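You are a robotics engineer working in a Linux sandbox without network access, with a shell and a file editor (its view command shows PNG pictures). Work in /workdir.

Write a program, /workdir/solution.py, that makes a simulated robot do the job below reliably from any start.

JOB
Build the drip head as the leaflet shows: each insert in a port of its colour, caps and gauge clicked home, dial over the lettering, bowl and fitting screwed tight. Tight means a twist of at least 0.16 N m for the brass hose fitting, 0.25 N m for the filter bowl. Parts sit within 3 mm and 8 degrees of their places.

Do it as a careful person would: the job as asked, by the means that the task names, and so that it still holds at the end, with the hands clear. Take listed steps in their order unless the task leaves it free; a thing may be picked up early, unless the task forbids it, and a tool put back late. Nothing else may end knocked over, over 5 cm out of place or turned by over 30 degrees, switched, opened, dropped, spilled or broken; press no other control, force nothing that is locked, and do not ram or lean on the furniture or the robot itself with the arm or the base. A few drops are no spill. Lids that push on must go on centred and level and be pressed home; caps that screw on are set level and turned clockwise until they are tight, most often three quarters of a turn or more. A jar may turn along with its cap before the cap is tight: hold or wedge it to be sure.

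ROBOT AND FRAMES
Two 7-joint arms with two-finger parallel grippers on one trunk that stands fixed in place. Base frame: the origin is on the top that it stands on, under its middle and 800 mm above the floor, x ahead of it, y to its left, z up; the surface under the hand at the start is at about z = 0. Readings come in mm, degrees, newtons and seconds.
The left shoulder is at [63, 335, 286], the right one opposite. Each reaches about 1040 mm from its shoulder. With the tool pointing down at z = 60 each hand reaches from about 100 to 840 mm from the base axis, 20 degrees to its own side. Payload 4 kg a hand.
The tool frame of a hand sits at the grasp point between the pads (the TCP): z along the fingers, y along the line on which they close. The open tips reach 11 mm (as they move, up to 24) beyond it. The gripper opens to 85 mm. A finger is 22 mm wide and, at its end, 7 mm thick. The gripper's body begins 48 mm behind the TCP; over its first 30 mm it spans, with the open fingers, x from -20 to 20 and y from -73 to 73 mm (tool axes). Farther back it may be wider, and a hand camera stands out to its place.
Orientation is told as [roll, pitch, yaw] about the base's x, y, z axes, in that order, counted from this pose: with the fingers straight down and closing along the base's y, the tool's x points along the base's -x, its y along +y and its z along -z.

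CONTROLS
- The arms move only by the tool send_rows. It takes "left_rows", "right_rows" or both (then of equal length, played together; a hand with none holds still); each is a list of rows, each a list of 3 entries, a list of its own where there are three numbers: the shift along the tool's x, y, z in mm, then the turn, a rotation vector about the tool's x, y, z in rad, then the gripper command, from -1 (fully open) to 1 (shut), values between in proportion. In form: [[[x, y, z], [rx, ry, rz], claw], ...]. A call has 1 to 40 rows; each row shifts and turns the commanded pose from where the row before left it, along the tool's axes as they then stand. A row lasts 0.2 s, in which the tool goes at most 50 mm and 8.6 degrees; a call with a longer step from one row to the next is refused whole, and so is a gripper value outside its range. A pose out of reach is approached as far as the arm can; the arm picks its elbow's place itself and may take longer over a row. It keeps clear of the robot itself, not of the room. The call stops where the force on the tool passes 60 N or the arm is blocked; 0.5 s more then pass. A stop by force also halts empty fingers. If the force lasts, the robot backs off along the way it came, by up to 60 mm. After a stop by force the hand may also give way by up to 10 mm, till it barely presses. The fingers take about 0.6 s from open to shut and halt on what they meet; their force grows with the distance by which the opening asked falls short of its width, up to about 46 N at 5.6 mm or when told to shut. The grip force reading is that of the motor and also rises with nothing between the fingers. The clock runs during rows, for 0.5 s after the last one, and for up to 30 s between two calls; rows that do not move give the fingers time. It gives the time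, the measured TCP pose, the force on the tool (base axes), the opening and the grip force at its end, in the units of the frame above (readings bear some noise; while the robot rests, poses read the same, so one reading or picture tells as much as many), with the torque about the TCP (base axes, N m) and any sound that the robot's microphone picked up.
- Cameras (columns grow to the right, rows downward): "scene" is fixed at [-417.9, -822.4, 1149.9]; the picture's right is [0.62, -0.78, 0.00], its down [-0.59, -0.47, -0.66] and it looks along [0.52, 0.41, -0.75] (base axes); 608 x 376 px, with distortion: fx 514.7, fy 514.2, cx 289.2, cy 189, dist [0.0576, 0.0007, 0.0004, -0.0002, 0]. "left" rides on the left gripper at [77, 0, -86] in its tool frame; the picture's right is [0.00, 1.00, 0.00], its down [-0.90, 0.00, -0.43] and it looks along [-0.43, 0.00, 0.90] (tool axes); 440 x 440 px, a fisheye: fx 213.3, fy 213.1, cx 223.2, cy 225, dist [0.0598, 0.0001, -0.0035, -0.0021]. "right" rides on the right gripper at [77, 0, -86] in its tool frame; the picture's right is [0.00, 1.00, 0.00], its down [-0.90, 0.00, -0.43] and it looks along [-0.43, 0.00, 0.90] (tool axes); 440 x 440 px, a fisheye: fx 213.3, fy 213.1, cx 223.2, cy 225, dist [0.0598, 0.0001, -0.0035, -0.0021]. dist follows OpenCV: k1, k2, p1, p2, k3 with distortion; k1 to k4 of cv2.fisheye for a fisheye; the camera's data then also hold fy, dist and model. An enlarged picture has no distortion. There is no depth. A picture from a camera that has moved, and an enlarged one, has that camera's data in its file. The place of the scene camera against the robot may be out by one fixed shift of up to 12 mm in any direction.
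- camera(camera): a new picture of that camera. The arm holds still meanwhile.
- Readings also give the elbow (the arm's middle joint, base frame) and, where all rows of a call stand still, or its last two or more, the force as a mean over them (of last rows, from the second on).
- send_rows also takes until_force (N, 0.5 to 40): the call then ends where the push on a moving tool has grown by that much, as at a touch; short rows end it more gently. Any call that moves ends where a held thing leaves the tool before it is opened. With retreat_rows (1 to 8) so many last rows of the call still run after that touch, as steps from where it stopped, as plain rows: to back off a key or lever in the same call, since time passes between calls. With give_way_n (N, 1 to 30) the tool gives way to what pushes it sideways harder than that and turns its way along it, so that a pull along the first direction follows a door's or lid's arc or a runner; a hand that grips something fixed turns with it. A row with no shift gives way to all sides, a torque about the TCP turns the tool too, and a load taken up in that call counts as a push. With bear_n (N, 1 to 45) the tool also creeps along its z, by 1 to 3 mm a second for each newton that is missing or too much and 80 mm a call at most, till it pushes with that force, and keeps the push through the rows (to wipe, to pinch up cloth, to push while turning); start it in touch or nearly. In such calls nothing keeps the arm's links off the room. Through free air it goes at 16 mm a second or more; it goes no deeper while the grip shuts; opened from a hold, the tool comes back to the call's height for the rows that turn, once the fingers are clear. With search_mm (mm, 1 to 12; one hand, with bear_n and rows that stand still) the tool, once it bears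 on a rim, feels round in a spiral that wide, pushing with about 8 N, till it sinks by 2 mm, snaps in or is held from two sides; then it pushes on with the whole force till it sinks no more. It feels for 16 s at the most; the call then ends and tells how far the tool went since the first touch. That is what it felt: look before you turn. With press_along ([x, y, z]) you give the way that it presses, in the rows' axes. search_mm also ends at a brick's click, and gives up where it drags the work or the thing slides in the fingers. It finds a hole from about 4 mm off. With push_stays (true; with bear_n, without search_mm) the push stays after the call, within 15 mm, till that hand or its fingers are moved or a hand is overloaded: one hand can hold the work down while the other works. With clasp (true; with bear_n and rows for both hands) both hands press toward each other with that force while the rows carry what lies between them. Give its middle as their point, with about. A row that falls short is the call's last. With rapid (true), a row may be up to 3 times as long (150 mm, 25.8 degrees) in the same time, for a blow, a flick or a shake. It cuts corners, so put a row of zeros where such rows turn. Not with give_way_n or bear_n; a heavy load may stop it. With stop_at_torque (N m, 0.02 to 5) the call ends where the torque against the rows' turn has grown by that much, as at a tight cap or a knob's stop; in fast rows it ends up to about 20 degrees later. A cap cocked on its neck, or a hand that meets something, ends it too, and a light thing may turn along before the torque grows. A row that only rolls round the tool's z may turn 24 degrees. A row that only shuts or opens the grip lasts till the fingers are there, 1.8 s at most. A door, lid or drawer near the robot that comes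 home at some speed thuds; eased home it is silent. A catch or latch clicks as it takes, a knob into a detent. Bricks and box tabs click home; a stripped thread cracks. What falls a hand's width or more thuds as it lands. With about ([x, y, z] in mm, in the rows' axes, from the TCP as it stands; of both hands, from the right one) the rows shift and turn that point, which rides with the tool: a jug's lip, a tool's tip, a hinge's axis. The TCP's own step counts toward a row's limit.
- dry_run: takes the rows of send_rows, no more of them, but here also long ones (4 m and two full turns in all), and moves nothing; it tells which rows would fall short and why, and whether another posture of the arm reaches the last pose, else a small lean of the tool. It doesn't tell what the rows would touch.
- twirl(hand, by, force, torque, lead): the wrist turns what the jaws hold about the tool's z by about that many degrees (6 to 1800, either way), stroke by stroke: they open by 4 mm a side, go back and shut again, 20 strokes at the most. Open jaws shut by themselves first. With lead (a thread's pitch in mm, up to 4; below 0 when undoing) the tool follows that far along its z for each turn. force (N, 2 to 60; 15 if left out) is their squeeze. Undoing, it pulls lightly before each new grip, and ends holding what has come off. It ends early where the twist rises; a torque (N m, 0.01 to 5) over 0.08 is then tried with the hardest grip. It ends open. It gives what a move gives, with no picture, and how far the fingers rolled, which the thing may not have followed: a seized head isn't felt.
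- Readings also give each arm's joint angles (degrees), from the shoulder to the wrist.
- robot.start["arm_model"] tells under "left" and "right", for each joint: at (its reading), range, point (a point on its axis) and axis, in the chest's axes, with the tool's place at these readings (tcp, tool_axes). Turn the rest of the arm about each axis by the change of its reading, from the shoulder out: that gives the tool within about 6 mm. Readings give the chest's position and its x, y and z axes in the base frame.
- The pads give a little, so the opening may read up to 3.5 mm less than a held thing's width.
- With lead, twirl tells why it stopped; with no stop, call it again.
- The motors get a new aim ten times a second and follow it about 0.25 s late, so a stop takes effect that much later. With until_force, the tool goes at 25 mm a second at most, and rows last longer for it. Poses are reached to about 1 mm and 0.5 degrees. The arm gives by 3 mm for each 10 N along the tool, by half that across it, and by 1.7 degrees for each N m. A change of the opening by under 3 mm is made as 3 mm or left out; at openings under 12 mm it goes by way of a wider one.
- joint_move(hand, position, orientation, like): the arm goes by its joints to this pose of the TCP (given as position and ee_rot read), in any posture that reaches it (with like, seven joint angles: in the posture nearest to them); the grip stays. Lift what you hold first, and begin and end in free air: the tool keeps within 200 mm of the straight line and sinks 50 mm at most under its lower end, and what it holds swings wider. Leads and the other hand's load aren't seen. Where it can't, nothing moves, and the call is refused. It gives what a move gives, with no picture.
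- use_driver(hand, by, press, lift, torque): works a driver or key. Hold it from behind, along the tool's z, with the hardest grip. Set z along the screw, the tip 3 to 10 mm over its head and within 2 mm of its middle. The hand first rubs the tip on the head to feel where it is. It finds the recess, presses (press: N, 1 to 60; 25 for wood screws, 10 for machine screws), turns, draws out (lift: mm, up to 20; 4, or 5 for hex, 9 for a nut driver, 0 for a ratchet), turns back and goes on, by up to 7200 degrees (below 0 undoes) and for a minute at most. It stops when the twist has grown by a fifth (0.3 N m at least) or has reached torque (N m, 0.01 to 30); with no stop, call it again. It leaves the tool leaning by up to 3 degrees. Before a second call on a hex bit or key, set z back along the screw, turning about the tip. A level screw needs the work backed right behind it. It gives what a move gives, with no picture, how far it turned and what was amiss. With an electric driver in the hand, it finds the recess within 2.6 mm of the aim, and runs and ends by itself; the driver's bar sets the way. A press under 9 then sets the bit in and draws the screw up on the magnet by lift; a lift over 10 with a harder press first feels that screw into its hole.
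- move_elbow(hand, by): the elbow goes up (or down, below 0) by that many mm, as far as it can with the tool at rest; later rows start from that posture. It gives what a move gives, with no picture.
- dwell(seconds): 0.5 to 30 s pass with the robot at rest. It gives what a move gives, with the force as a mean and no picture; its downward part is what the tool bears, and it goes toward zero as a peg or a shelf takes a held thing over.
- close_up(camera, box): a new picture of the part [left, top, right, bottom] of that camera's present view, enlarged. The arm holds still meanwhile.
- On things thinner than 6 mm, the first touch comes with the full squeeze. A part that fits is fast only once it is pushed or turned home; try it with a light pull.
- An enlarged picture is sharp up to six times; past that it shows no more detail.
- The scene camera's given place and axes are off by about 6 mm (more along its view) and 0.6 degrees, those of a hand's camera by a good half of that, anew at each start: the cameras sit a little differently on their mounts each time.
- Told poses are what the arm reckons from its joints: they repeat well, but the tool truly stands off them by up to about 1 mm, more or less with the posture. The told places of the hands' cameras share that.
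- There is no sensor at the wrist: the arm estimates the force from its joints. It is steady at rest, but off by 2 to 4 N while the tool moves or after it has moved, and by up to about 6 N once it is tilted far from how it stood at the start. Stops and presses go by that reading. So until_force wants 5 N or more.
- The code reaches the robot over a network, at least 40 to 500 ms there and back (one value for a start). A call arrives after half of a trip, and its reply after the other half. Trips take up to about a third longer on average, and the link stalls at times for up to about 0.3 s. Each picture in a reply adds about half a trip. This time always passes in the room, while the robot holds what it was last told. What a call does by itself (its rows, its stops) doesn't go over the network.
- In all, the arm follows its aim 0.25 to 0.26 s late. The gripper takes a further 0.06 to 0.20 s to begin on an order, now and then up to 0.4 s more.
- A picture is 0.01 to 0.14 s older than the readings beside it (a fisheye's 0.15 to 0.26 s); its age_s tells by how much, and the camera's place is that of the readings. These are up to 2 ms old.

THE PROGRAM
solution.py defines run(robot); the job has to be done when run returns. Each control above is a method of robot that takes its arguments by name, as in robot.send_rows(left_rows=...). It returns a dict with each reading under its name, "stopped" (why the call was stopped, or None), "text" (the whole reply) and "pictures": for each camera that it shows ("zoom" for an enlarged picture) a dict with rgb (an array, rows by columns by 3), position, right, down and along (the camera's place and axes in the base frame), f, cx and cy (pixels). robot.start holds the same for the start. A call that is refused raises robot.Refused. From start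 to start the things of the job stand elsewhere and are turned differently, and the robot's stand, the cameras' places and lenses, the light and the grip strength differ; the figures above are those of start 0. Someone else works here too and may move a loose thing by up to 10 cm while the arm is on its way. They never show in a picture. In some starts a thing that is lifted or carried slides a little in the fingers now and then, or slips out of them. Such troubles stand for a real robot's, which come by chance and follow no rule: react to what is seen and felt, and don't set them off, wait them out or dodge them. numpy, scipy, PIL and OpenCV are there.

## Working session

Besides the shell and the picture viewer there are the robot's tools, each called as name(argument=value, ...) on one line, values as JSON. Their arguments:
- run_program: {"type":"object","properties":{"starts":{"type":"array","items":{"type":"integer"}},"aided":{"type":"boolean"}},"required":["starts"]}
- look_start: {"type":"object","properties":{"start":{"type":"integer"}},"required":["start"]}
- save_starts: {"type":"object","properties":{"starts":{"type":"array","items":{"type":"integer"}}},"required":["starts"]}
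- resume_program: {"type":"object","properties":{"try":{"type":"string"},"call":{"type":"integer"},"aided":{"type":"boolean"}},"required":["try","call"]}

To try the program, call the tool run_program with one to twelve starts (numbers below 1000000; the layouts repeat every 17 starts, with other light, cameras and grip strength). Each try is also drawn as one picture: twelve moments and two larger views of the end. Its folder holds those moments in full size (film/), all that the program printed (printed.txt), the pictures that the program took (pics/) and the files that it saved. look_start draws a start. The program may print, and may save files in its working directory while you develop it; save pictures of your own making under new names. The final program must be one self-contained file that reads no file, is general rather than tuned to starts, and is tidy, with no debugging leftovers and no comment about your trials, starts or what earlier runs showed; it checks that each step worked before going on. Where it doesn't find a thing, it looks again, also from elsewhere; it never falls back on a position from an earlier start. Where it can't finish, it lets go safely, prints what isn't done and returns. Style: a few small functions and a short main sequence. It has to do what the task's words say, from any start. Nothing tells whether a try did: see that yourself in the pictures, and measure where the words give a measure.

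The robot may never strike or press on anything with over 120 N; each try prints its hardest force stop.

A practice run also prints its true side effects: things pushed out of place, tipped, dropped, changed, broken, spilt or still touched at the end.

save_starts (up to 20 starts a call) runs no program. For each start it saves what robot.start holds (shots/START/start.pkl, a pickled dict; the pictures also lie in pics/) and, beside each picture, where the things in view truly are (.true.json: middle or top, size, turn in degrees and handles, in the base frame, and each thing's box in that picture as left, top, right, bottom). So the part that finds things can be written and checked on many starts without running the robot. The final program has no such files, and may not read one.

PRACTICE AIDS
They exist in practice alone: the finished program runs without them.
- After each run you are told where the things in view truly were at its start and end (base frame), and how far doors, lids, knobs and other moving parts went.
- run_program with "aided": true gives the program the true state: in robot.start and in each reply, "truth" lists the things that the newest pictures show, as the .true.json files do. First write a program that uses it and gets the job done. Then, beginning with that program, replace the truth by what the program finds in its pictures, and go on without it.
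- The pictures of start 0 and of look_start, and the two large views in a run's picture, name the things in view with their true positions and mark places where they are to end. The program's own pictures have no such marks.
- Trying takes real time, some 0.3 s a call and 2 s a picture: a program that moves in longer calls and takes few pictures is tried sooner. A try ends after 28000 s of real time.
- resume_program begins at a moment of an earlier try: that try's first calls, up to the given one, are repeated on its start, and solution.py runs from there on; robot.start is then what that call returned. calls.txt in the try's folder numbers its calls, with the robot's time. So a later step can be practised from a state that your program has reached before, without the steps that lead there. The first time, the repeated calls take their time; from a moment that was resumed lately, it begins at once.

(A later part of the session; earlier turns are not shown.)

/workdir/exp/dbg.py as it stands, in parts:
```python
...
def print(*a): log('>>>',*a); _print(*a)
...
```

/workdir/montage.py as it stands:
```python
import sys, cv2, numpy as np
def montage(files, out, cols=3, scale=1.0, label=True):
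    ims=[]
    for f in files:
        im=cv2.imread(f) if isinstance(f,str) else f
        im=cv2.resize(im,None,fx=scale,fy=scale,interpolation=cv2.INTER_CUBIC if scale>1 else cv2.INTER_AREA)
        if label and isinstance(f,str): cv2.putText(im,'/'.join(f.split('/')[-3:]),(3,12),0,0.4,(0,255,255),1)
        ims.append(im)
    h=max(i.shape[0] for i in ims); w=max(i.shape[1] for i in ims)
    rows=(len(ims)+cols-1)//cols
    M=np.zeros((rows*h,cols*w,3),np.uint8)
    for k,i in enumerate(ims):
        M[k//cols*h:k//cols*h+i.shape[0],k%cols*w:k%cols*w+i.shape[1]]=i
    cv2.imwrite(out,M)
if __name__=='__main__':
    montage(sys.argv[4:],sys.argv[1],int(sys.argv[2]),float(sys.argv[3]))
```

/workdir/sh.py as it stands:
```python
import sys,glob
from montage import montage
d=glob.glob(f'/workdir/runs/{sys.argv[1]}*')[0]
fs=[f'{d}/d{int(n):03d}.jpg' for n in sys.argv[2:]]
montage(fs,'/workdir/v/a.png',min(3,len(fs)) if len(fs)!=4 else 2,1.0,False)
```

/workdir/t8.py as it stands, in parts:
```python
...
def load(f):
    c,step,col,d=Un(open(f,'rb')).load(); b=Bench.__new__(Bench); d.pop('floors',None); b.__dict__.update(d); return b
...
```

View /workdir/shots/2/pics/000_scene.png

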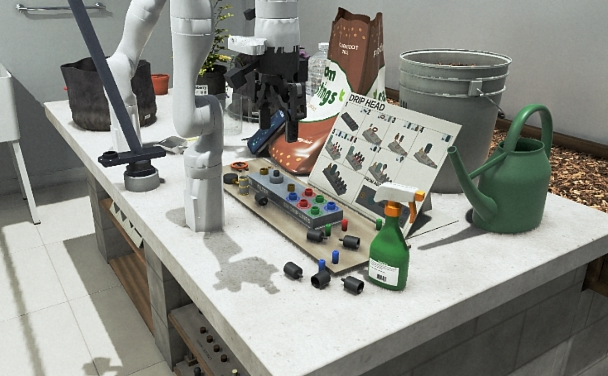

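```bash
cd /workdir && python3 sh.py 036_start3 102 103 104 106 107 108; sed -n '/^\[837/,/^\[870/p' runs/036_start3/log.txt | cut -c1-200; for s in 2 4; do grep -B7 -A9 "has not clicked" runs/036_start$s/log.txt | grep "press\|feel\|held\|refit" | sed -E 's/ [0-9]+s [0-9]+r\]/]/; s/  +/ /g' | cut -c1-220; done; python3 - <<'EOF'
import pickle,numpy as np,cv2
s=pickle.load(open('/workdir/shots/2/start.pkl','rb')); p=s['pictures']['scene']
R=np.column_stack([p['right'],p['down'],p['along']]); c=np.array(p['position'])
def ray(u,v): return R@np.array([(u-p['cx'])/p['f'],(v-p['cy'])/p['f'],1])
for n,(u,v),top in (('fabric',(115,122),(108,68)),('plant',(215,98),(213,15)),('jug',(236,135),(236,85)),('bottle',(322,140),(322,45)),('opot',(158,92),(158,75)),('bucket',(445,180),(455,65)),('can',(512,222),(535,108))):
    d=ray(u,v); g=c-d*c[2]/d[2]; e=ray(*top); t=np.linalg.norm((g-c)[:2])/np.linalg.norm(e[:2]); print(n,(g-(298,-359.5,0)).round(),round((c+t*e)[2]))
EOF
```

```text
[837 1519s 2365r]   held 0.74 slid [-0.6  0.2  3. ] rot [-0.4 -0.4  0.2] op 44.0  #102
[837 1519s 2366r]   refit True [78. 78.] by [-0.2 -0.6] at [ 297.5 -160. ] yaw -0.00 #103
[839 1523s 2371r]   feel True went 5.9/24 side [0.1 0.2 0. ] F [ 0.4  2.9 -0.2]
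[841 1524s 2374r]   held 0.76 slid [-0.1 -0.1  0.8] rot [-0.1  0.4  0.1] op 44.0  #104
[841 1524s 2375r]   refit True [83. 83.] by [0.4 0.4] at [ 297.9 -159.6] yaw -0.04 #105
[845 1530s 2383r]   feel True went 4.6/24 side [ 0.2 -0.3  0. ] F [ 0.   2.1 -0.3]
[846 1544s 2428r]     send_rows stopped in row 3 (right hand): it sank and bears again, or is held from two sides; the commanded pose is now the measured one {'the right tool went since the first touc
[849 1547s 2436r]   seated False 1 [10.]  #106
[849 1547s 2436r] >>> Trying again: the gauge is not to be seen in its seat.
[867 1590s 2477r]   refit True [87. 85. 83. 80. 87. 85. 83. 80.] by [0.4 0.5] at [ 298.3 -159.1] yaw 0.69 #107
[867 1590s 2477r]   seated False 4 [12.]  #108
[955 1711s 2621r]   found gauge [49.2  7.8 10. ] _ 0.50 
[955 1711s 2623r]   noway 0 0 right hand would fall short: row 7, 8, 9, 10, 11, 12 (row 7: joint 6, 7 at its end (1 is at the shoulder); short by 15.0 mm and 7.0 degrees; another posture of the arm re
[955 1711s 2623r] >>> Trying again: neither hand gets at the gauge.
[973 1774s 2674r]   refit True [84. 83. 86. 82. 84. 83. 86. 82.] by [ 0.3 -0.1] at [ 298.6 -159.2] yaw 0.69 #113
[973 1774s 2674r]   seated False 4 [12.]  #114
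[1047 1890s 2777r]     unwind left None
[1062 1901s 2810r]   found gauge [49.8 10.1 10. ] _ 0.37 
[1062 1901s 2812r]   noway 0 0 right hand would fall short: row 6, 7, 8, 9, 10 (row 6: joint 6, 7 at its end (1 is at the shoulder); short by 104.0 mm and 4.0 degrees; another posture of the arm reach
[1062 1901s 2812r] >>> Trying again: neither hand gets at the gauge.
[1074 1942s 2845r]   refit True [86. 85. 85. 82. 86. 85. 85. 82.] by [-0.1  0.1] at [ 298.5 -159.1] yaw 0.68 #119
[1074 1942s 2845r]   seated False 4 [13.]  #120
[1150 2064s 2955r]     unwind left None
[1165 2076s 2989r]   found gauge [50.3  7.  10. ] _ 0.30 
[1165 2076s 2992r]   noway 0 0 right hand would fall short: row 6, 7, 8, 9, 10 (row 6: joint 6, 7 at its end (1 is at the shoulder); short by 104.0 mm and 4.0 degrees; another posture of the arm reach
[1165 2076s 2992r] >>> Trying again: neither hand gets at the gauge.
[1177 2116s 3025r]   refit True [84. 85. 86. 82. 84. 85. 86. 82.] by [-0.  -0.1] at [ 298.5 -159.2] yaw 0.71 #125
[1177 2116s 3025r]   seated False 4 [14.]  #126
[1249 2219s 3119r]     unwind left None
[1264 2231s 3150r]   found gauge [48.5 10.5 10. ] _ 0.29 
[1264 2231s 3152r]   noway 0 0 right hand would fall short: row 6, 7, 8, 9, 10 (row 6: joint 6, 7 at its end (1 is at the shoulder); short by 104.0 mm and 4.0 degrees; another posture of the arm reach
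[1264 2231s 3152r] >>> Trying again: neither hand gets at the gauge.
[1276 2270s 3184r]   refit True [86. 86. 84. 81. 86. 86. 84. 81.] by [-0.1  0. ] at [ 298.4 -159.2] yaw 0.65 #131
[1276 2270s 3184r]   seated False 4 [13.]  #132
[1352 2392s 3292r]     unwind left None
[1367 2403s 3323r]   found gauge [547.9 395.7  10. ] _ 0.37 
[1369 2427s 3339r] gauge [547.9 395.7  10. ] lay left cost 16.5 (#0, dry 0) t20dy-158 > t20dy90 w44 r7
[1376 2439s 3351r]   inspect ? n3 0.14 moved 10.5  #137 #138
[1376 2439s 3351r] >>> Trying again: the gauge is not where it was seen.
[1388 2461s 3372r]   refit True [86. 86. 85. 81. 86. 86. 85. 81.] by [ 0.1 -0.1] at [ 298.5 -159.3] yaw 0.75 #139
[1388 2461s 3372r]   seated False 4 [12.]  #140
[1469 2554s 3484r]   found gauge [49.7 10.  10. ] _ 0.31 
[1469 2554s 3486r]   noway 0 0 right hand would fall short: row 6, 7, 8, 9, 10 (row 6: joint 6, 7 at its end (1 is at the shoulder); short by 104.0 mm and 4.0 degrees; another posture of the arm reach
[1469 2554s 3486r] >>> Trying again: neither hand gets at the gauge.
[1488 2625s 3540r]   refit True [84. 81. 85. 81. 84. 81. 85. 81.] by [ 0.1 -0. ] at [ 298.6 -159.3] yaw 0.64 #145
[1488 2625s 3540r]   seated False 4 [12.]  #146
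[1574 2738s 3665r]   found gauge [50.3  7.3 10. ] _ 0.31 
[1574 2738s 3667r]   noway 0 0 right hand would fall short: row 6, 7, 8, 9, 10 (row 6: joint 6, 7 at its end (1 is at the shoulder); short by 105.0 mm and 4.0 degrees; another posture of the arm reach
[1574 2738s 3667r] >>> Trying again: neither hand gets at the gauge.
[1588 2785s 3706r]   refit True [86. 83. 86. 80. 86. 83. 86. 80.] by [-0.2  0. ] at [ 298.4 -159.2] yaw 0.68 #151
[1588 2785s 3706r]   seated False 4 [14.]  #152
[1659 2889s 3797r]     unwind left None
[1674 2900s 3828r]   found gauge [275.1  36.4  23. ] _ 0.35 
[1678 2934s 3854r] gauge [275.1  36.4  23. ] seat right cost 7.4 (#0, dry 0) t50uy103 > t40dy-179 w44 r7
[1682 2946s 3863r]     unwind right None
[1688 2960s 3875r]   inspect ? n3 0.07 moved 6.8  #157 #158
[1688 2960s 3875r] >>> Trying again: the gauge is not where it was seen.
[1702 2987s 3901r]   refit True [85. 85. 85. 83. 85. 85. 85. 83.] by [0.1 0.1] at [ 298.5 -159.2] yaw 0.73 #159
[1702 2987s 3901r]   seated False 4 [13.]  #160
[1790 3104s 4021r]   found gauge [547.6 396.4  10. ] _ 0.32 
[1796 3139s 4048r] gauge [547.6 396.4  10. ] lay left cost 18.8 (#6, dry 0) t30uy23 > t30uy-90 w44 r7
[1803 3157s 4066r]   inspect ? n2 0.17 moved 76.6  #165
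[1803 3157s 4066r] >>> Trying again: the gauge is not where it was seen.
[1815 3178s 4088r]   refit True [85. 84. 85. 81. 85. 84. 85. 81.] by [-0.1 -0. ] at [ 298.4 -159.2] yaw 0.67 #166
[1815 3178s 4088r]   seated False 4 [14.]  #167
[1896 3272s 4195r]   found gauge [ 424.2 -175.1   10. ] _ 0.34 
[1896 3272s 4197r]   noway 0 0 right hand would fall short: row 6, 7, 8, 9, 10 (row 6: joint 6, 7 at its end (1 is at the shoulder); short by 105.0 mm and 4.0 degrees; another posture of the arm reach
[1896 3272s 4197r] >>> Trying again: neither hand gets at the gauge.
[1915 3341s 4251r]   refit True [85. 85. 85. 81. 85. 85. 85. 81.] by [-0.1 -0.2] at [ 298.3 -159.4] yaw 0.69 #172
[1915 3341s 4251r]   seated False 4 [12.]  #173
[1924 3376s 4276r]     unwind right None
[1999 3452s 4367r]   found gauge [50.7  9.  10. ] _ 0.29 
[1999 3452s 4369r]   noway 0 0 right hand would fall short: row 6, 7, 8, 9, 10 (row 6: joint 6, 7 at its end (1 is at the shoulder); short by 105.0 mm and 4.0 degrees; another posture of the arm reach
[1999 3452s 4369r] >>> Trying again: neither hand gets at the gauge.
[2013 3497s 4405r]   refit True [83. 85. 86. 83. 83. 84. 86. 83.] by [0.2 0.1] at [ 298.5 -159.3] yaw 0.67 #178
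[2013 3497s 4405r]   seated False 4 [14.]  #179
[2074 3576s 4474r]     unwind right None
[2082 3593s 4488r]     unwind left None
[2097 3604s 4518r]   found gauge [49.  10.2 10. ] _ 0.33 
[2097 3604s 4520r]   noway 0 0 right hand would fall short: row 6, 7, 8, 9, 10 (row 6: joint 6, 7 at its end (1 is at the shoulder); short by 105.0 mm and 4.0 degrees; another posture of the arm reach
[2097 3604s 4520r] >>> Trying again: neither hand gets at the gauge.
[2097 3604s 4520r] >>> Not done: the gauge could not be fitted.
[2099 3629s 4536r] end
[773] held 0.66 slid [ 0.4 -0.1 2.1] rot [ 0.2 0.7 -0.1] op 27.5 err [ 0.8 -0.6 0.1] tilt 0 #94
[773] refit True [64. 64.] by [-0.8 -0.2] at [ 324.7 -508.3] yaw 0.27 #95
[776] feel True went 30.5/36 side [-0.1 -0.1 0. ] F [1. 2.2 1. ]
[782] refit True [74. 74.] by [0.3 0.2] at [ 330.6 -517.7] yaw 0.24 #97
[791] press rightt8dy120 83.4:1 82.6:9 82.3:20 82.2:32 82.1:44 82.1:51 [-3.7 3.7 51. ] err [ 0.9 -1. -1.5] tilt 0
[803] refit True [63. 63. 64. 66. 63. 63. 64. 66.] by [-0. -0.] at [ 324.9 -508. ] yaw 0.12 #98
[806] refit True [78. 78.] by [0.3 0.3] at [ 325.2 -507.8] yaw 0.17 #100
[812] press rightt0y15 84.1:0 83.7:12 83.5:21 82.4:32 [-5.2 2.5 31.8] err [ 1.2 0.2 -0.5] tilt 0
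[623] held 0.67 slid [-0.2 0.2 1.4] rot [-0.4 -0.2 0.3] op 27.6 err [-1.3 -0.4 -0.5] tilt 1 #70
[623] refit True [77. 76.] by [-0.8 0.2] at [ 272.1 -208.8] yaw -0.24 #71
[625] feel True went 30.8/36 side [-0.1 0.3 0. ] F [-0.7 -0.9 1.9]
[631] refit True [86. 86.] by [0.3 0.4] at [ 282.2 -202.8] yaw -0.45 #73
[640] press rightt8dy-150 83.4:2 82.5:12 82.2:27 81.9:38 81.8:52 [-3.3 -2.9 51.8] err [-0.6 0.7 -1.5] tilt 0
[654] refit True [64. 73. 69. 68. 64. 73. 69. 68.] by [ 1. -0.6] at [ 273.4 -208.9] yaw 0.03 #74
[657] refit True [84. 84.] by [-0.1 0.1] at [ 273.3 -208.8] yaw 0.06 #76
[666] press leftt0y-30 83.9:4 83.8:9 83.6:16 83.5:24 82.2:30 [-1. 1.7 30.1] err [ 0.3 0.2 -0.5] tilt 0
fabric [-215. 1069.    0.] 223
plant [ 314. 1229.    0.] 388
jug [135. 642.   0.] 194
bottle [381. 416.   0.] 347
opot [ 118. 1502.    0.] 87
bucket [ 476. -101.    0.] 348
can [ 409. -388.    0.] 300
```

View /workdir/v/a.png

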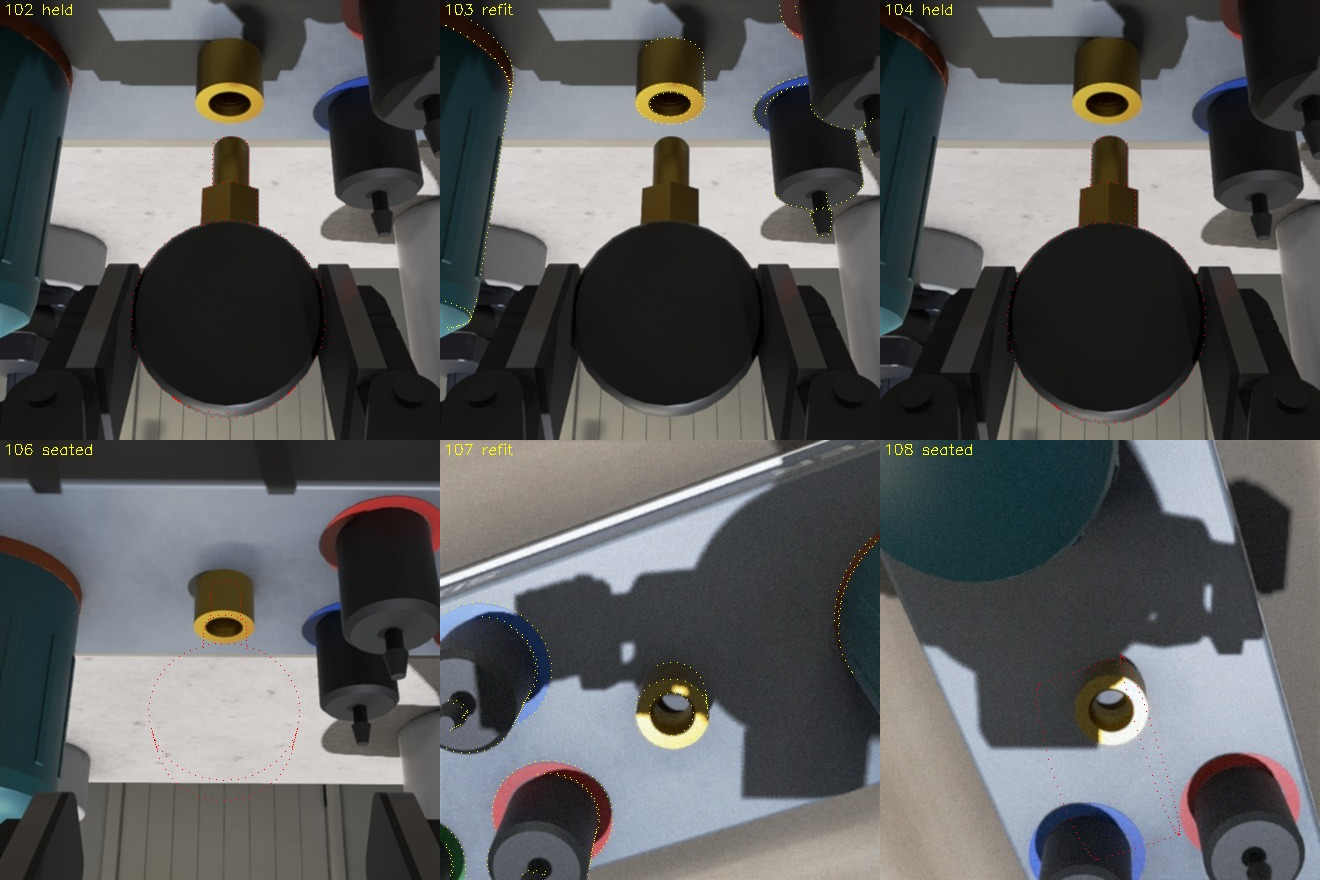

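```bash
cd /workdir && grep -h "first touch" runs/036_start*/log.txt | sed -E 's/.*first touch(.{60}).*/\1/'; ls runs/036_start3/film | tr '\n' ' '; python3 - <<'EOF'
import cv2,glob,numpy as np
fs=sorted(glob.glob('/workdir/runs/036_start3/film/*'))
ims=[cv2.imread(f) for f in fs]; print(ims[0].shape)
c=[cv2.resize(im[:150,60:300],None,fx=1.4,fy=1.4) for im in ims[6:12]]
cv2.imwrite('/workdir/v/a.png',np.vstack([np.hstack(c[:3]),np.hstack(c[3:6])]))
EOF
```

```text
': [5.1, -0.8, -17.6]} [[318.9, -160.3, 106.7]] [1.1, 1.4, 1
': [-1.5, -0.7, -0.2]} [[263.0, -253.7, 79.5]] [-0.6, -0.7, 
00_0s.png 01_62s.png 02_193s.png 03_303s.png 04_523s.png 05_833s.png 06_1272s.png 07_1572s.png 08_1942s.png 09_2396s.png 10_3269s.png 11_3629s.png (400, 640, 3)
```

View /workdir/v/a.png

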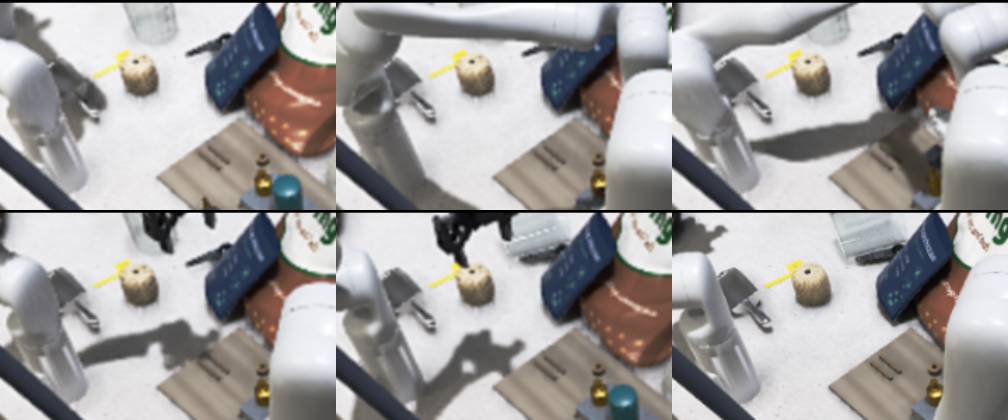

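```bash
cd /workdir && wc -l src/* && cat src/10_base.py src/20_outline.py src/30_arm.py
```

```text
   91 src/10_base.py
   65 src/20_outline.py
  256 src/30_arm.py
  163 src/40_sight.py
  100 src/50_world.py
  213 src/55_find.py
  187 src/60_bench.py
  181 src/65_plan.py
  341 src/70_work.py
   32 src/80_main.py
 1629 total
"""Builds the drip head of the leaflet with two arms and their hand cameras.

Lengths are in mm and angles in degrees. A pose is a 4x4 matrix in the base frame. A part's
own frame has its origin in the middle of its foot and z along its axis.
"""
import contextlib
import itertools

import cv2
import numpy as np
from scipy import ndimage, optimize
from scipy.spatial.transform import Rotation

X, Y, Z = np.eye(3)


class Trouble(Exception):
    """A step did not work out."""


# ---------------------------------------------------------------- geometry

def unit(v):
    return v / np.maximum(np.linalg.norm(v, axis=-1, keepdims=True), 1e-9)


def pose(place=(0, 0, 0), axes=np.eye(3)):
    T = np.eye(4)
    T[:3, :3], T[:3, 3] = axes, place
    return T


def turn(axis, degrees=1.0):
    return pose(axes=Rotation.from_rotvec(np.multiply(axis, degrees), degrees=True).as_matrix())


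def rotvec(T):
    return Rotation.from_matrix(T[:3, :3]).as_rotvec(degrees=True)


def raised(T, height):
    return pose(height * Z) @ T


def carry(T, points):
    """Points moved by one pose, or by each of a stack of poses."""
    return np.asarray(points, float) @ np.swapaxes(T[..., :3, :3], -1, -2) + T[..., None, :3, 3]


def angle(a, b):
    return np.degrees(np.arccos(np.clip(np.sum(unit(a) * unit(b), axis=-1), -1, 1)))


def swing(a, b):
    """The shortest turn that takes direction a to direction b."""
    return turn(unit(np.cross(a, b)), angle(a, b))


def rod(start, end, radius):
    """A solid cylinder: its pose, half length and radius."""
    start, end = np.array(start, float), np.array(end, float)
    way = end - start
    return (pose((start + end) / 2) @ swing(Z, way if way[2] >= 0 else -way),
            np.array([radius, np.linalg.norm(way) / 2]))


def box(low, high):
    """A solid box: its pose and half sizes."""
    return pose(np.add(low, high) / 2), np.subtract(high, low) / 2


def placed(T, solids):
    return [(T @ frame, half) for frame, half in solids]


def distance(points, solids):
    """The signed distance from each point to the nearest of the solids."""
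    flat = points.reshape(-1, 3).T
    nearest = np.full(flat.shape[1], 1e3)
    for frame, half in solids:
        local = frame[:3, :3].T @ flat - (frame[:3, 3] @ frame[:3, :3])[:, None]
        if len(half) == 2:
            local = np.array([np.sqrt(local[0] ** 2 + local[1] ** 2), local[2]])
        over = np.abs(local) - half[:, None]
        gaps = np.sqrt((np.maximum(over, 0) ** 2).sum(0)) + np.minimum(over.max(0), 0)
        nearest = np.minimum(nearest, gaps)
    return nearest.reshape(points.shape[:-1])


def nearby(solids, points, margin):
    return [solid for solid in solids if distance(points, [solid]).min() < margin]


# ---------------------------------------------------------------- shapes and their outlines

def turned(profile, rings=(), frame=np.eye(4)):
    """A turned piece: its pose, its profile of (radius, z) from the foot up, and further rings."""
    return frame, profile, rings


def circle(radius, z, spacing):
    a = np.linspace(0, 2 * np.pi, max(int(2 * np.pi * radius / spacing), 4), endpoint=False)
    out = np.stack([np.cos(a), np.sin(a), 0 * a], -1)
    return np.array([radius * out + z * Z, np.cross(Z, out)])


def contour(profile, rings, eye, spacing):
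    """Points and tangents on a turned piece's silhouette, sharp creases and further rings."""
    closed = np.array([(0, profile[0][1]), *profile, (0, profile[-1][1])])
    faces = unit(np.diff(closed, axis=0))[:, ::-1] * (1, -1)
    lines = [circle(r, z, spacing) for r, z in rings]
    for (r, z), below, above in zip(profile, faces, faces[1:]):
        ring = circle(r, z, spacing)
        sight = np.stack([ring[0, :, :2] @ eye[:2] / r - r, eye[2] - ring[0, :, 2]], -1)
        fronts = (sight @ below > 0).astype(int) + (sight @ above > 0)
        lines.append(ring[:, (fronts == 1) | (fronts == 2) & (r > 9 and below @ above < 0.5)])
    for (r0, z0), (r1, z1) in zip(profile, profile[1:]):
        length = np.hypot(r1 - r0, z1 - z0)
        if z1 > z0 and length > 4:
            lean = (r0 + (r1 - r0) / (z1 - z0) * (eye[2] - z0)) / max(np.hypot(*eye[:2]), 1e-6)
            t = np.linspace(0.1, 0.9, int(length / spacing) + 2)[:, None]
            for side in (-1, 1) if abs(lean) < 1 else ():
                a = np.arctan2(eye[1], eye[0]) + side * np.arccos(lean)
                out = np.array([np.cos(a), np.sin(a), 0])
                start, end = r0 * out + z0 * Z, r1 * out + z1 * Z
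                lines.append([start + t * (end - start), unit(end - start) + 0 * t])
    return np.concatenate(lines, axis=1)


def hidden(points, eye, solids, steps=np.geomspace(1, 300, 40)):
    """For each point, whether one of the solids lies between it and the eye."""
    way = eye - points
    steps = np.minimum(np.array(steps)[:, None], np.linalg.norm(way, axis=-1) - 30)
    rays = points + steps[..., None] * unit(way)
    if len(solids) > 8 and len(points):
        solids = nearby(solids, rays.mean(1), np.linalg.norm(points - points.mean(0), axis=1).max())
    return distance(rays, solids).min(0) < -0.2


class Shape:
    """A thing made of turned pieces."""

    def __init__(self, *pieces):
        self.pieces = pieces
        self.solids = [(frame @ pose((z0 + z1) / 2 * Z), np.array([min(r0, r1), (z1 - z0) / 2]))
                       for frame, profile, _ in pieces
                       for (r0, z0), (r1, z1) in zip(profile, profile[1:]) if z1 > z0]

    def outline(self, eye, spacing):
        """The points and tangents of the edges that an eye sees; all in the shape's own frame."""
        lines = []
        for frame, profile, rings in self.pieces:
            points, tangents = contour(profile, rings, carry(np.linalg.inv(frame), [eye])[0], spacing)
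            lines.append([carry(frame, points), tangents @ frame[:3, :3].T])
        lines = np.concatenate(lines, axis=1)
        return lines[:, ~hidden(lines[0], eye, self.solids, (1, 2, 4, 8, 14, 22, 32, 45))]
# ---------------------------------------------------------------- the robot

DOWN = turn(Y, 180)
SHOULDERS = {"left": np.array([60., 330., 286.]), "right": np.array([60., -330., 286.])}
UPPER_ARM, FOREARM, WRIST_TO_TCP = 421, 314, 310
EASY_POSTURE = [-60, 13, 0, 85, 0, 82, -30]
FULL_OPENING = 85.0
TRUNK = [rod((0, 0, 0), (0, 0, 100), 49), box((-85, -35, 85), (70, 35, 115)),
         rod((-10, 0, 100), (-190, 0, 800), 32)]
TRUNK += [rod(s * (1, 1, 0), s + (0, 0, 50), 49) for s in SHOULDERS.values()]
TRUNK += [rod(s - (0, 0, 60), s + (0, 0, 50), 66) for s in SHOULDERS.values()]


def tip_reach(opening):
    """How far the finger tips stand out beyond the TCP."""
    return np.sqrt(57.15 ** 2 - (opening / 2 - 5.5) ** 2) - 33.15


def lattice(xs, ys, zs):
    return np.array(list(itertools.product(xs, ys, zs)), float)


def finger_points(opening):
    """Points on the two fingers, in the tool's frame."""
    inner, tip = opening / 2, tip_reach(opening)
    one = np.vstack([lattice(np.linspace(-11, 11, 5), (inner, inner + 7), [tip]),
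                     lattice((-11, 0, 11), (inner, inner + 7), tip - np.array([9, 18, 28, 37])),
                     lattice((-8, 8), [inner + 13], tip - np.array([7, 17, 27, 37]))])
    return np.vstack([one, one * (1, -1, 1)])


def finger_solids(opening):
    """The fingers, their links and the palm as boxes that hide what is behind them."""
    inner, tip = opening / 2, tip_reach(opening)
    one = [box((-11.5, inner - 0.3, tip - 38), (11.5, inner + 8, tip + 0.5)),
           box((-9, inner, tip - 38), (9, inner + 14, tip - 5)),
           box((-18, inner - 2, tip - 100), (18, inner + 33, tip - 37))]
    return one + placed(turn(Z, 180), one) + [box((-21, -42, -100), (21, 42, -47))]


def body_points(opening):
    """Points on the rest of the hand, its camera and the wrist, in the tool's frame."""
    inner, tip = opening / 2, tip_reach(opening)
    knuckle, hinge = np.array([inner + 32, tip - 45]), np.array([62 + inner / 4, tip - 95])
    link = [(x, side * y, z) for y, z in np.linspace(knuckle, hinge, 5)
            for x in (-17, 0, 17) for side in (-1, 1)]
    ring = np.radians(np.arange(0, 360, 30))
    wrist = [(r * np.cos(a), r * np.sin(a), -z) for a in ring
             for r, z in ((38, 100), (38, 130), (39, 165), (39, 200), (42, 240), (55, 280), (58, 325))]
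    return np.vstack([link, wrist,
                      lattice((-14, 14), (-inner - 16, -inner, inner, inner + 16), [tip - 42]),
                      lattice((-20, 20), (-28, -10, 10, 28), (-48, -65, -82)),
                      lattice([63], (-13, 0, 13), [-93]), lattice([85], (-13, 0, 13), [-83]),
                      lattice([98], (-13, 0, 13), [-106]),
                      lattice((-54, -32), (-16, 0, 16), (-83, -119)),
                      lattice((50, 77), (-45, -22, 0, 22, 45), (-130, -168))])


def clearance(tools, points, solids):
    """For each tool pose, the least gap between points on the hand and the solids."""
    points = carry(tools, points)
    return distance(points, nearby(solids, points.reshape(-1, 3)[::13], 50)).min(-1)


def strain(side, tools):
    """For each tool pose, how near the arm comes to its limits: 0 at ease, 1 at a limit."""
    shoulder, along = SHOULDERS[side], tools[..., :3, 2]
    wrist = tools[..., :3, 3] - WRIST_TO_TCP * along
    span = np.linalg.norm(wrist - shoulder, axis=-1, keepdims=True)
    out = (wrist - shoulder) / span
    middle = (span ** 2 + UPPER_ARM ** 2 - FOREARM ** 2) / (2 * span)
    rise = np.sqrt(np.maximum(UPPER_ARM ** 2 - middle ** 2, 0))
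    elbow = shoulder + middle * out + rise * unit(Z - out * out[..., 2:])
    behind = (shoulder[0] - wrist[..., 0]) / 60 - 0.5
    roll = angle(tools[..., :3, 1], np.cross(out, Z))
    return np.max([(300 - span[..., 0]) / 50, (span[..., 0] - 660) / 66, behind, (roll - 145) / 30,
                   (angle(wrist - elbow, along) - 85) / 27, 0 * behind], axis=0)


def tilt_and_yaw(tool):
    tilt = swing(-Z, tool[:3, 2])
    return rotvec(tilt), rotvec(tilt.T @ pose(axes=tool[:3, :3]) @ DOWN)[2]


def tool_pose(place, yaw=0.0, tilt=(0, 0, 0)):
    return pose(place) @ turn(tilt) @ turn(Z, yaw) @ DOWN


def camera_pose(picture):
    u, _, v = np.linalg.svd(np.column_stack([picture[axis] for axis in ("right", "down", "along")]))
    return pose(picture["position"], u @ v)


class Hand:
    """One arm: its commanded pose, its last readings and its camera's correction."""

    def __init__(self, robot, side):
        self.robot, self.side = robot, side
        self.asked = FULL_OPENING
        self.mount = np.eye(4)
        self.load = np.zeros((0, 3))
        self.failures = []
        self.bearing = self.clicked = False
        self.aim = np.eye(4)
        self.note(robot.start)
        self.lens = robot.start["pictures"][side]
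        self.eye = np.linalg.inv(self.pose) @ camera_pose(self.lens)

    def note(self, reply, touching=False):
        """Takes in a reply; the aim follows the arm where the two have parted."""
        self.reply = reply
        self.clicked |= "snap" in reply.get("heard", "")
        angles = Rotation.from_euler("xyz", self.read("ee_rot"), degrees=True)
        self.pose = pose(self.read("position"), angles.as_matrix()) @ DOWN
        off = np.linalg.inv(self.aim) @ self.pose
        parted = np.linalg.norm(off[:3, 3]) > 2.0 or np.linalg.norm(rotvec(off)) > 1.2
        if reply["stopped"] or (parted and not touching):
            self.aim = self.pose
        return reply

    def read(self, name):
        return np.array(self.reply[f"{self.side}_{name}"], float)

    def rows(self, path, step, step_turn=8.0):
        rows, now = [], self.aim
        for goal in path:
            leg = np.linalg.inv(now) @ goal
            spin = rotvec(leg)
            count = int(max(np.linalg.norm(leg[:3, 3]) / step, np.linalg.norm(spin) / step_turn)) + 1
            for k in range(count):
                shift = turn(spin, k / count)[:3, :3].T @ leg[:3, 3] / count
                rows.append([shift.tolist(), np.radians(spin / count).tolist(),
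                             1 - 2 * self.asked / FULL_OPENING])
            now = goal
        return rows

    def send(self, path, step=40.0, touching=False, **options):
        """Moves through the poses; tells why the move stopped early, if it did."""
        rows, self.aim = self.rows(path, step), path[-1]
        for first in range(0, len(rows), 40):
            reply = self.robot.send_rows(**{f"{self.side}_rows": rows[first:first + 40]}, **options)
            if reply["stopped"]:
                break
        return self.note(reply, touching)["stopped"]

    def move(self, *path, step=40.0):
        """Moves through free air."""
        stopped = self.send(path + path[-1:], step)
        if stopped and "left the tool" in stopped and not len(self.load):
            stopped = self.send(path + path[-1:], step)
        if stopped:
            raise Trouble(f"the {self.side} arm was stopped: {stopped}")

    def settle(self, goal):
        """Moves to a pose and makes up for what the arm lags behind its aim."""
        self.move(goal, step=15)
        for _ in range(2):
            miss = goal[:3, 3] - self.pose[:3, 3]
            if np.linalg.norm(miss[:2]) > 0.4:
                self.move(pose(miss) @ self.aim)

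    def feel(self, shift, force=7):
        """Moves slowly until it touches something; tells whether it did."""
        stopped = self.send([pose(shift) @ self.aim] * 2, step=4, until_force=force)
        if stopped and "left the tool" in stopped and len(self.load):
            raise Trouble(f"the part slipped out of the {self.side} hand")
        return bool(stopped)

    def grip(self, opening):
        self.asked = float(np.clip(opening, 0, FULL_OPENING))
        self.send([self.aim], touching=True)
        return self.read("opening")

    def reaches(self, path):
        rows = self.rows(path, 4000, 170)
        return "fall short" not in self.robot.dry_run(**{f"{self.side}_rows": rows})["text"]

    def look(self, points):
        """An enlarged picture that takes in the points."""
        local = carry(np.linalg.inv(self.pose @ self.eye @ self.mount), points)
        bent = np.radians(angle(local, Z))[:, None]
        bent *= 1 + self.lens["dist"][0] * bent ** 2
        pixels = self.lens["f"] * bent * unit(local[:, :2]) + (self.lens["cx"], self.lens["cy"])
        size = len(self.lens["rgb"])
        half = np.clip(np.ptp(pixels, axis=0).max() / 2, size / 12, size / 3)
        middle = np.clip((pixels.min(0) + pixels.max(0)) / 2, half, size - half)
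        corners = np.concatenate([middle - half, middle + half]).round().astype(int)
        reply = self.robot.close_up(camera=self.side, box=corners.tolist())
        return View(reply["pictures"]["zoom"], self)

    @property
    def twisted(self):
        """Whether the arm has drifted into a posture that leaves its joints little room."""
        return (abs(self.read("joint angles")[[0, 2, 4]]) > (135, 95, 125)).any()

    def unwind(self, place, yaw):
        """Goes by the joints to a pose in free air, in the arm's easy posture."""
        for _ in range(6):
            with contextlib.suppress(self.robot.Refused):
                self.note(self.robot.joint_move(hand=self.side, position=place, orientation=[0, 0, yaw], like=EASY_POSTURE))
                self.aim = self.pose
                return

    def solids(self):
        """The arm as an obstacle to the other one."""
        tip, elbow = self.pose[:3, 3], self.read("elbow")
        wrist = tip - WRIST_TO_TCP * self.pose[:3, 2]
        return [rod(SHOULDERS[self.side], elbow, 55), rod(elbow, wrist, 55), rod(wrist, tip, 90)]

    def crossings(self, goal, height, bulge):
        """Ways to the goal at a height, round the shoulder; the least wound one first."""
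        shoulder = SHOULDERS[self.side]
        ends = np.array([self.aim[:3, 3], goal[:3, 3]]) - shoulder
        radius, bearing = np.hypot(*ends.T[:2]), np.degrees(np.arctan2(ends[:, 1], ends[:, 0]))
        (tilt0, yaw0), (tilt1, yaw1) = tilt_and_yaw(self.aim), tilt_and_yaw(goal)
        sense = 1 if self.side == "left" else -1
        wound = sense * self.read("joint angles")[[4, 6]].sum() + bearing[1] - bearing[0]
        spin = (yaw1 - yaw0 + 180) % 360 - 180
        for spin in sorted((spin, spin - 360, spin + 360), key=lambda s: abs(wound - s))[:2]:
            path = []
            for t in np.linspace(0, 1, 9):
                place = (1 - t) * ends[0] + t * ends[1] + bulge * np.sin(np.pi * t) * X
                place[:2] *= max(1, min(*radius, 260) / np.hypot(*place[:2]))
                place += shoulder
                place[2] = max(place[2], height)
                path.append(tool_pose(place, yaw0 + t * spin, (1 - t) * tilt0 + t * tilt1))
            yield path + [goal]

    def gaps(self, path, solids):
        """For each leg of a path, the gaps between the hand, with its load, and the solids."""
        tools = np.array([pose((1 - t) * a[:3, 3] + t * b[:3, 3], b[:3, :3])
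                          for a, b in zip([self.aim] + path, path) for t in (0.25, 0.5, 0.75, 1)])
        points = np.vstack([finger_points(self.asked)[::4], body_points(self.asked), self.load])
        return clearance(tools, points, solids).reshape(-1, 4)

    def emerge(self, solids):
        """Where something overhangs the hand, steps aside to a place from which it can rise."""
        least = min(self.gaps([self.aim], solids).min(), 3) - 1
        for shift in sorted(patch(120, 30), key=np.linalg.norm) if self.aim[2, 3] < 280 else ():
            aside = pose(shift) @ self.aim
            gaps = self.gaps([raised(aside, h) for h in np.linspace(0, 290 - aside[2, 3], 3)], solids)
            if gaps.min() > least and (not shift.any() or self.reaches([aside])):
                return self.move(aside) if shift.any() else None

    def travel(self, goal, solids, then=()):
        """Goes over the obstacles to a pose from which those in `then` are in reach; tells whether it got there."""
        self.emerge(solids)
        start = min(self.gaps([self.aim], solids).min(), 2) - 2
        heights = sorted({max(min(self.aim[2, 3], goal[2, 3]), height) for height in (0, 150, 200, 260, 340)})
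        for (least, most), height, bulge in itertools.product(((12, np.inf), (5, 12)), heights, (0, 70)):
            for path in self.crossings(goal, height, bulge):
                up, *across, down = self.gaps(path, solids).min(1)
                if up > start and least < min(across) <= most and down > 0 and self.reaches(path + list(then)):
                    self.move(*path)
                    return np.allclose(self.aim, goal, atol=(0.04, 0.04, 0.04, 5))
        return False
```

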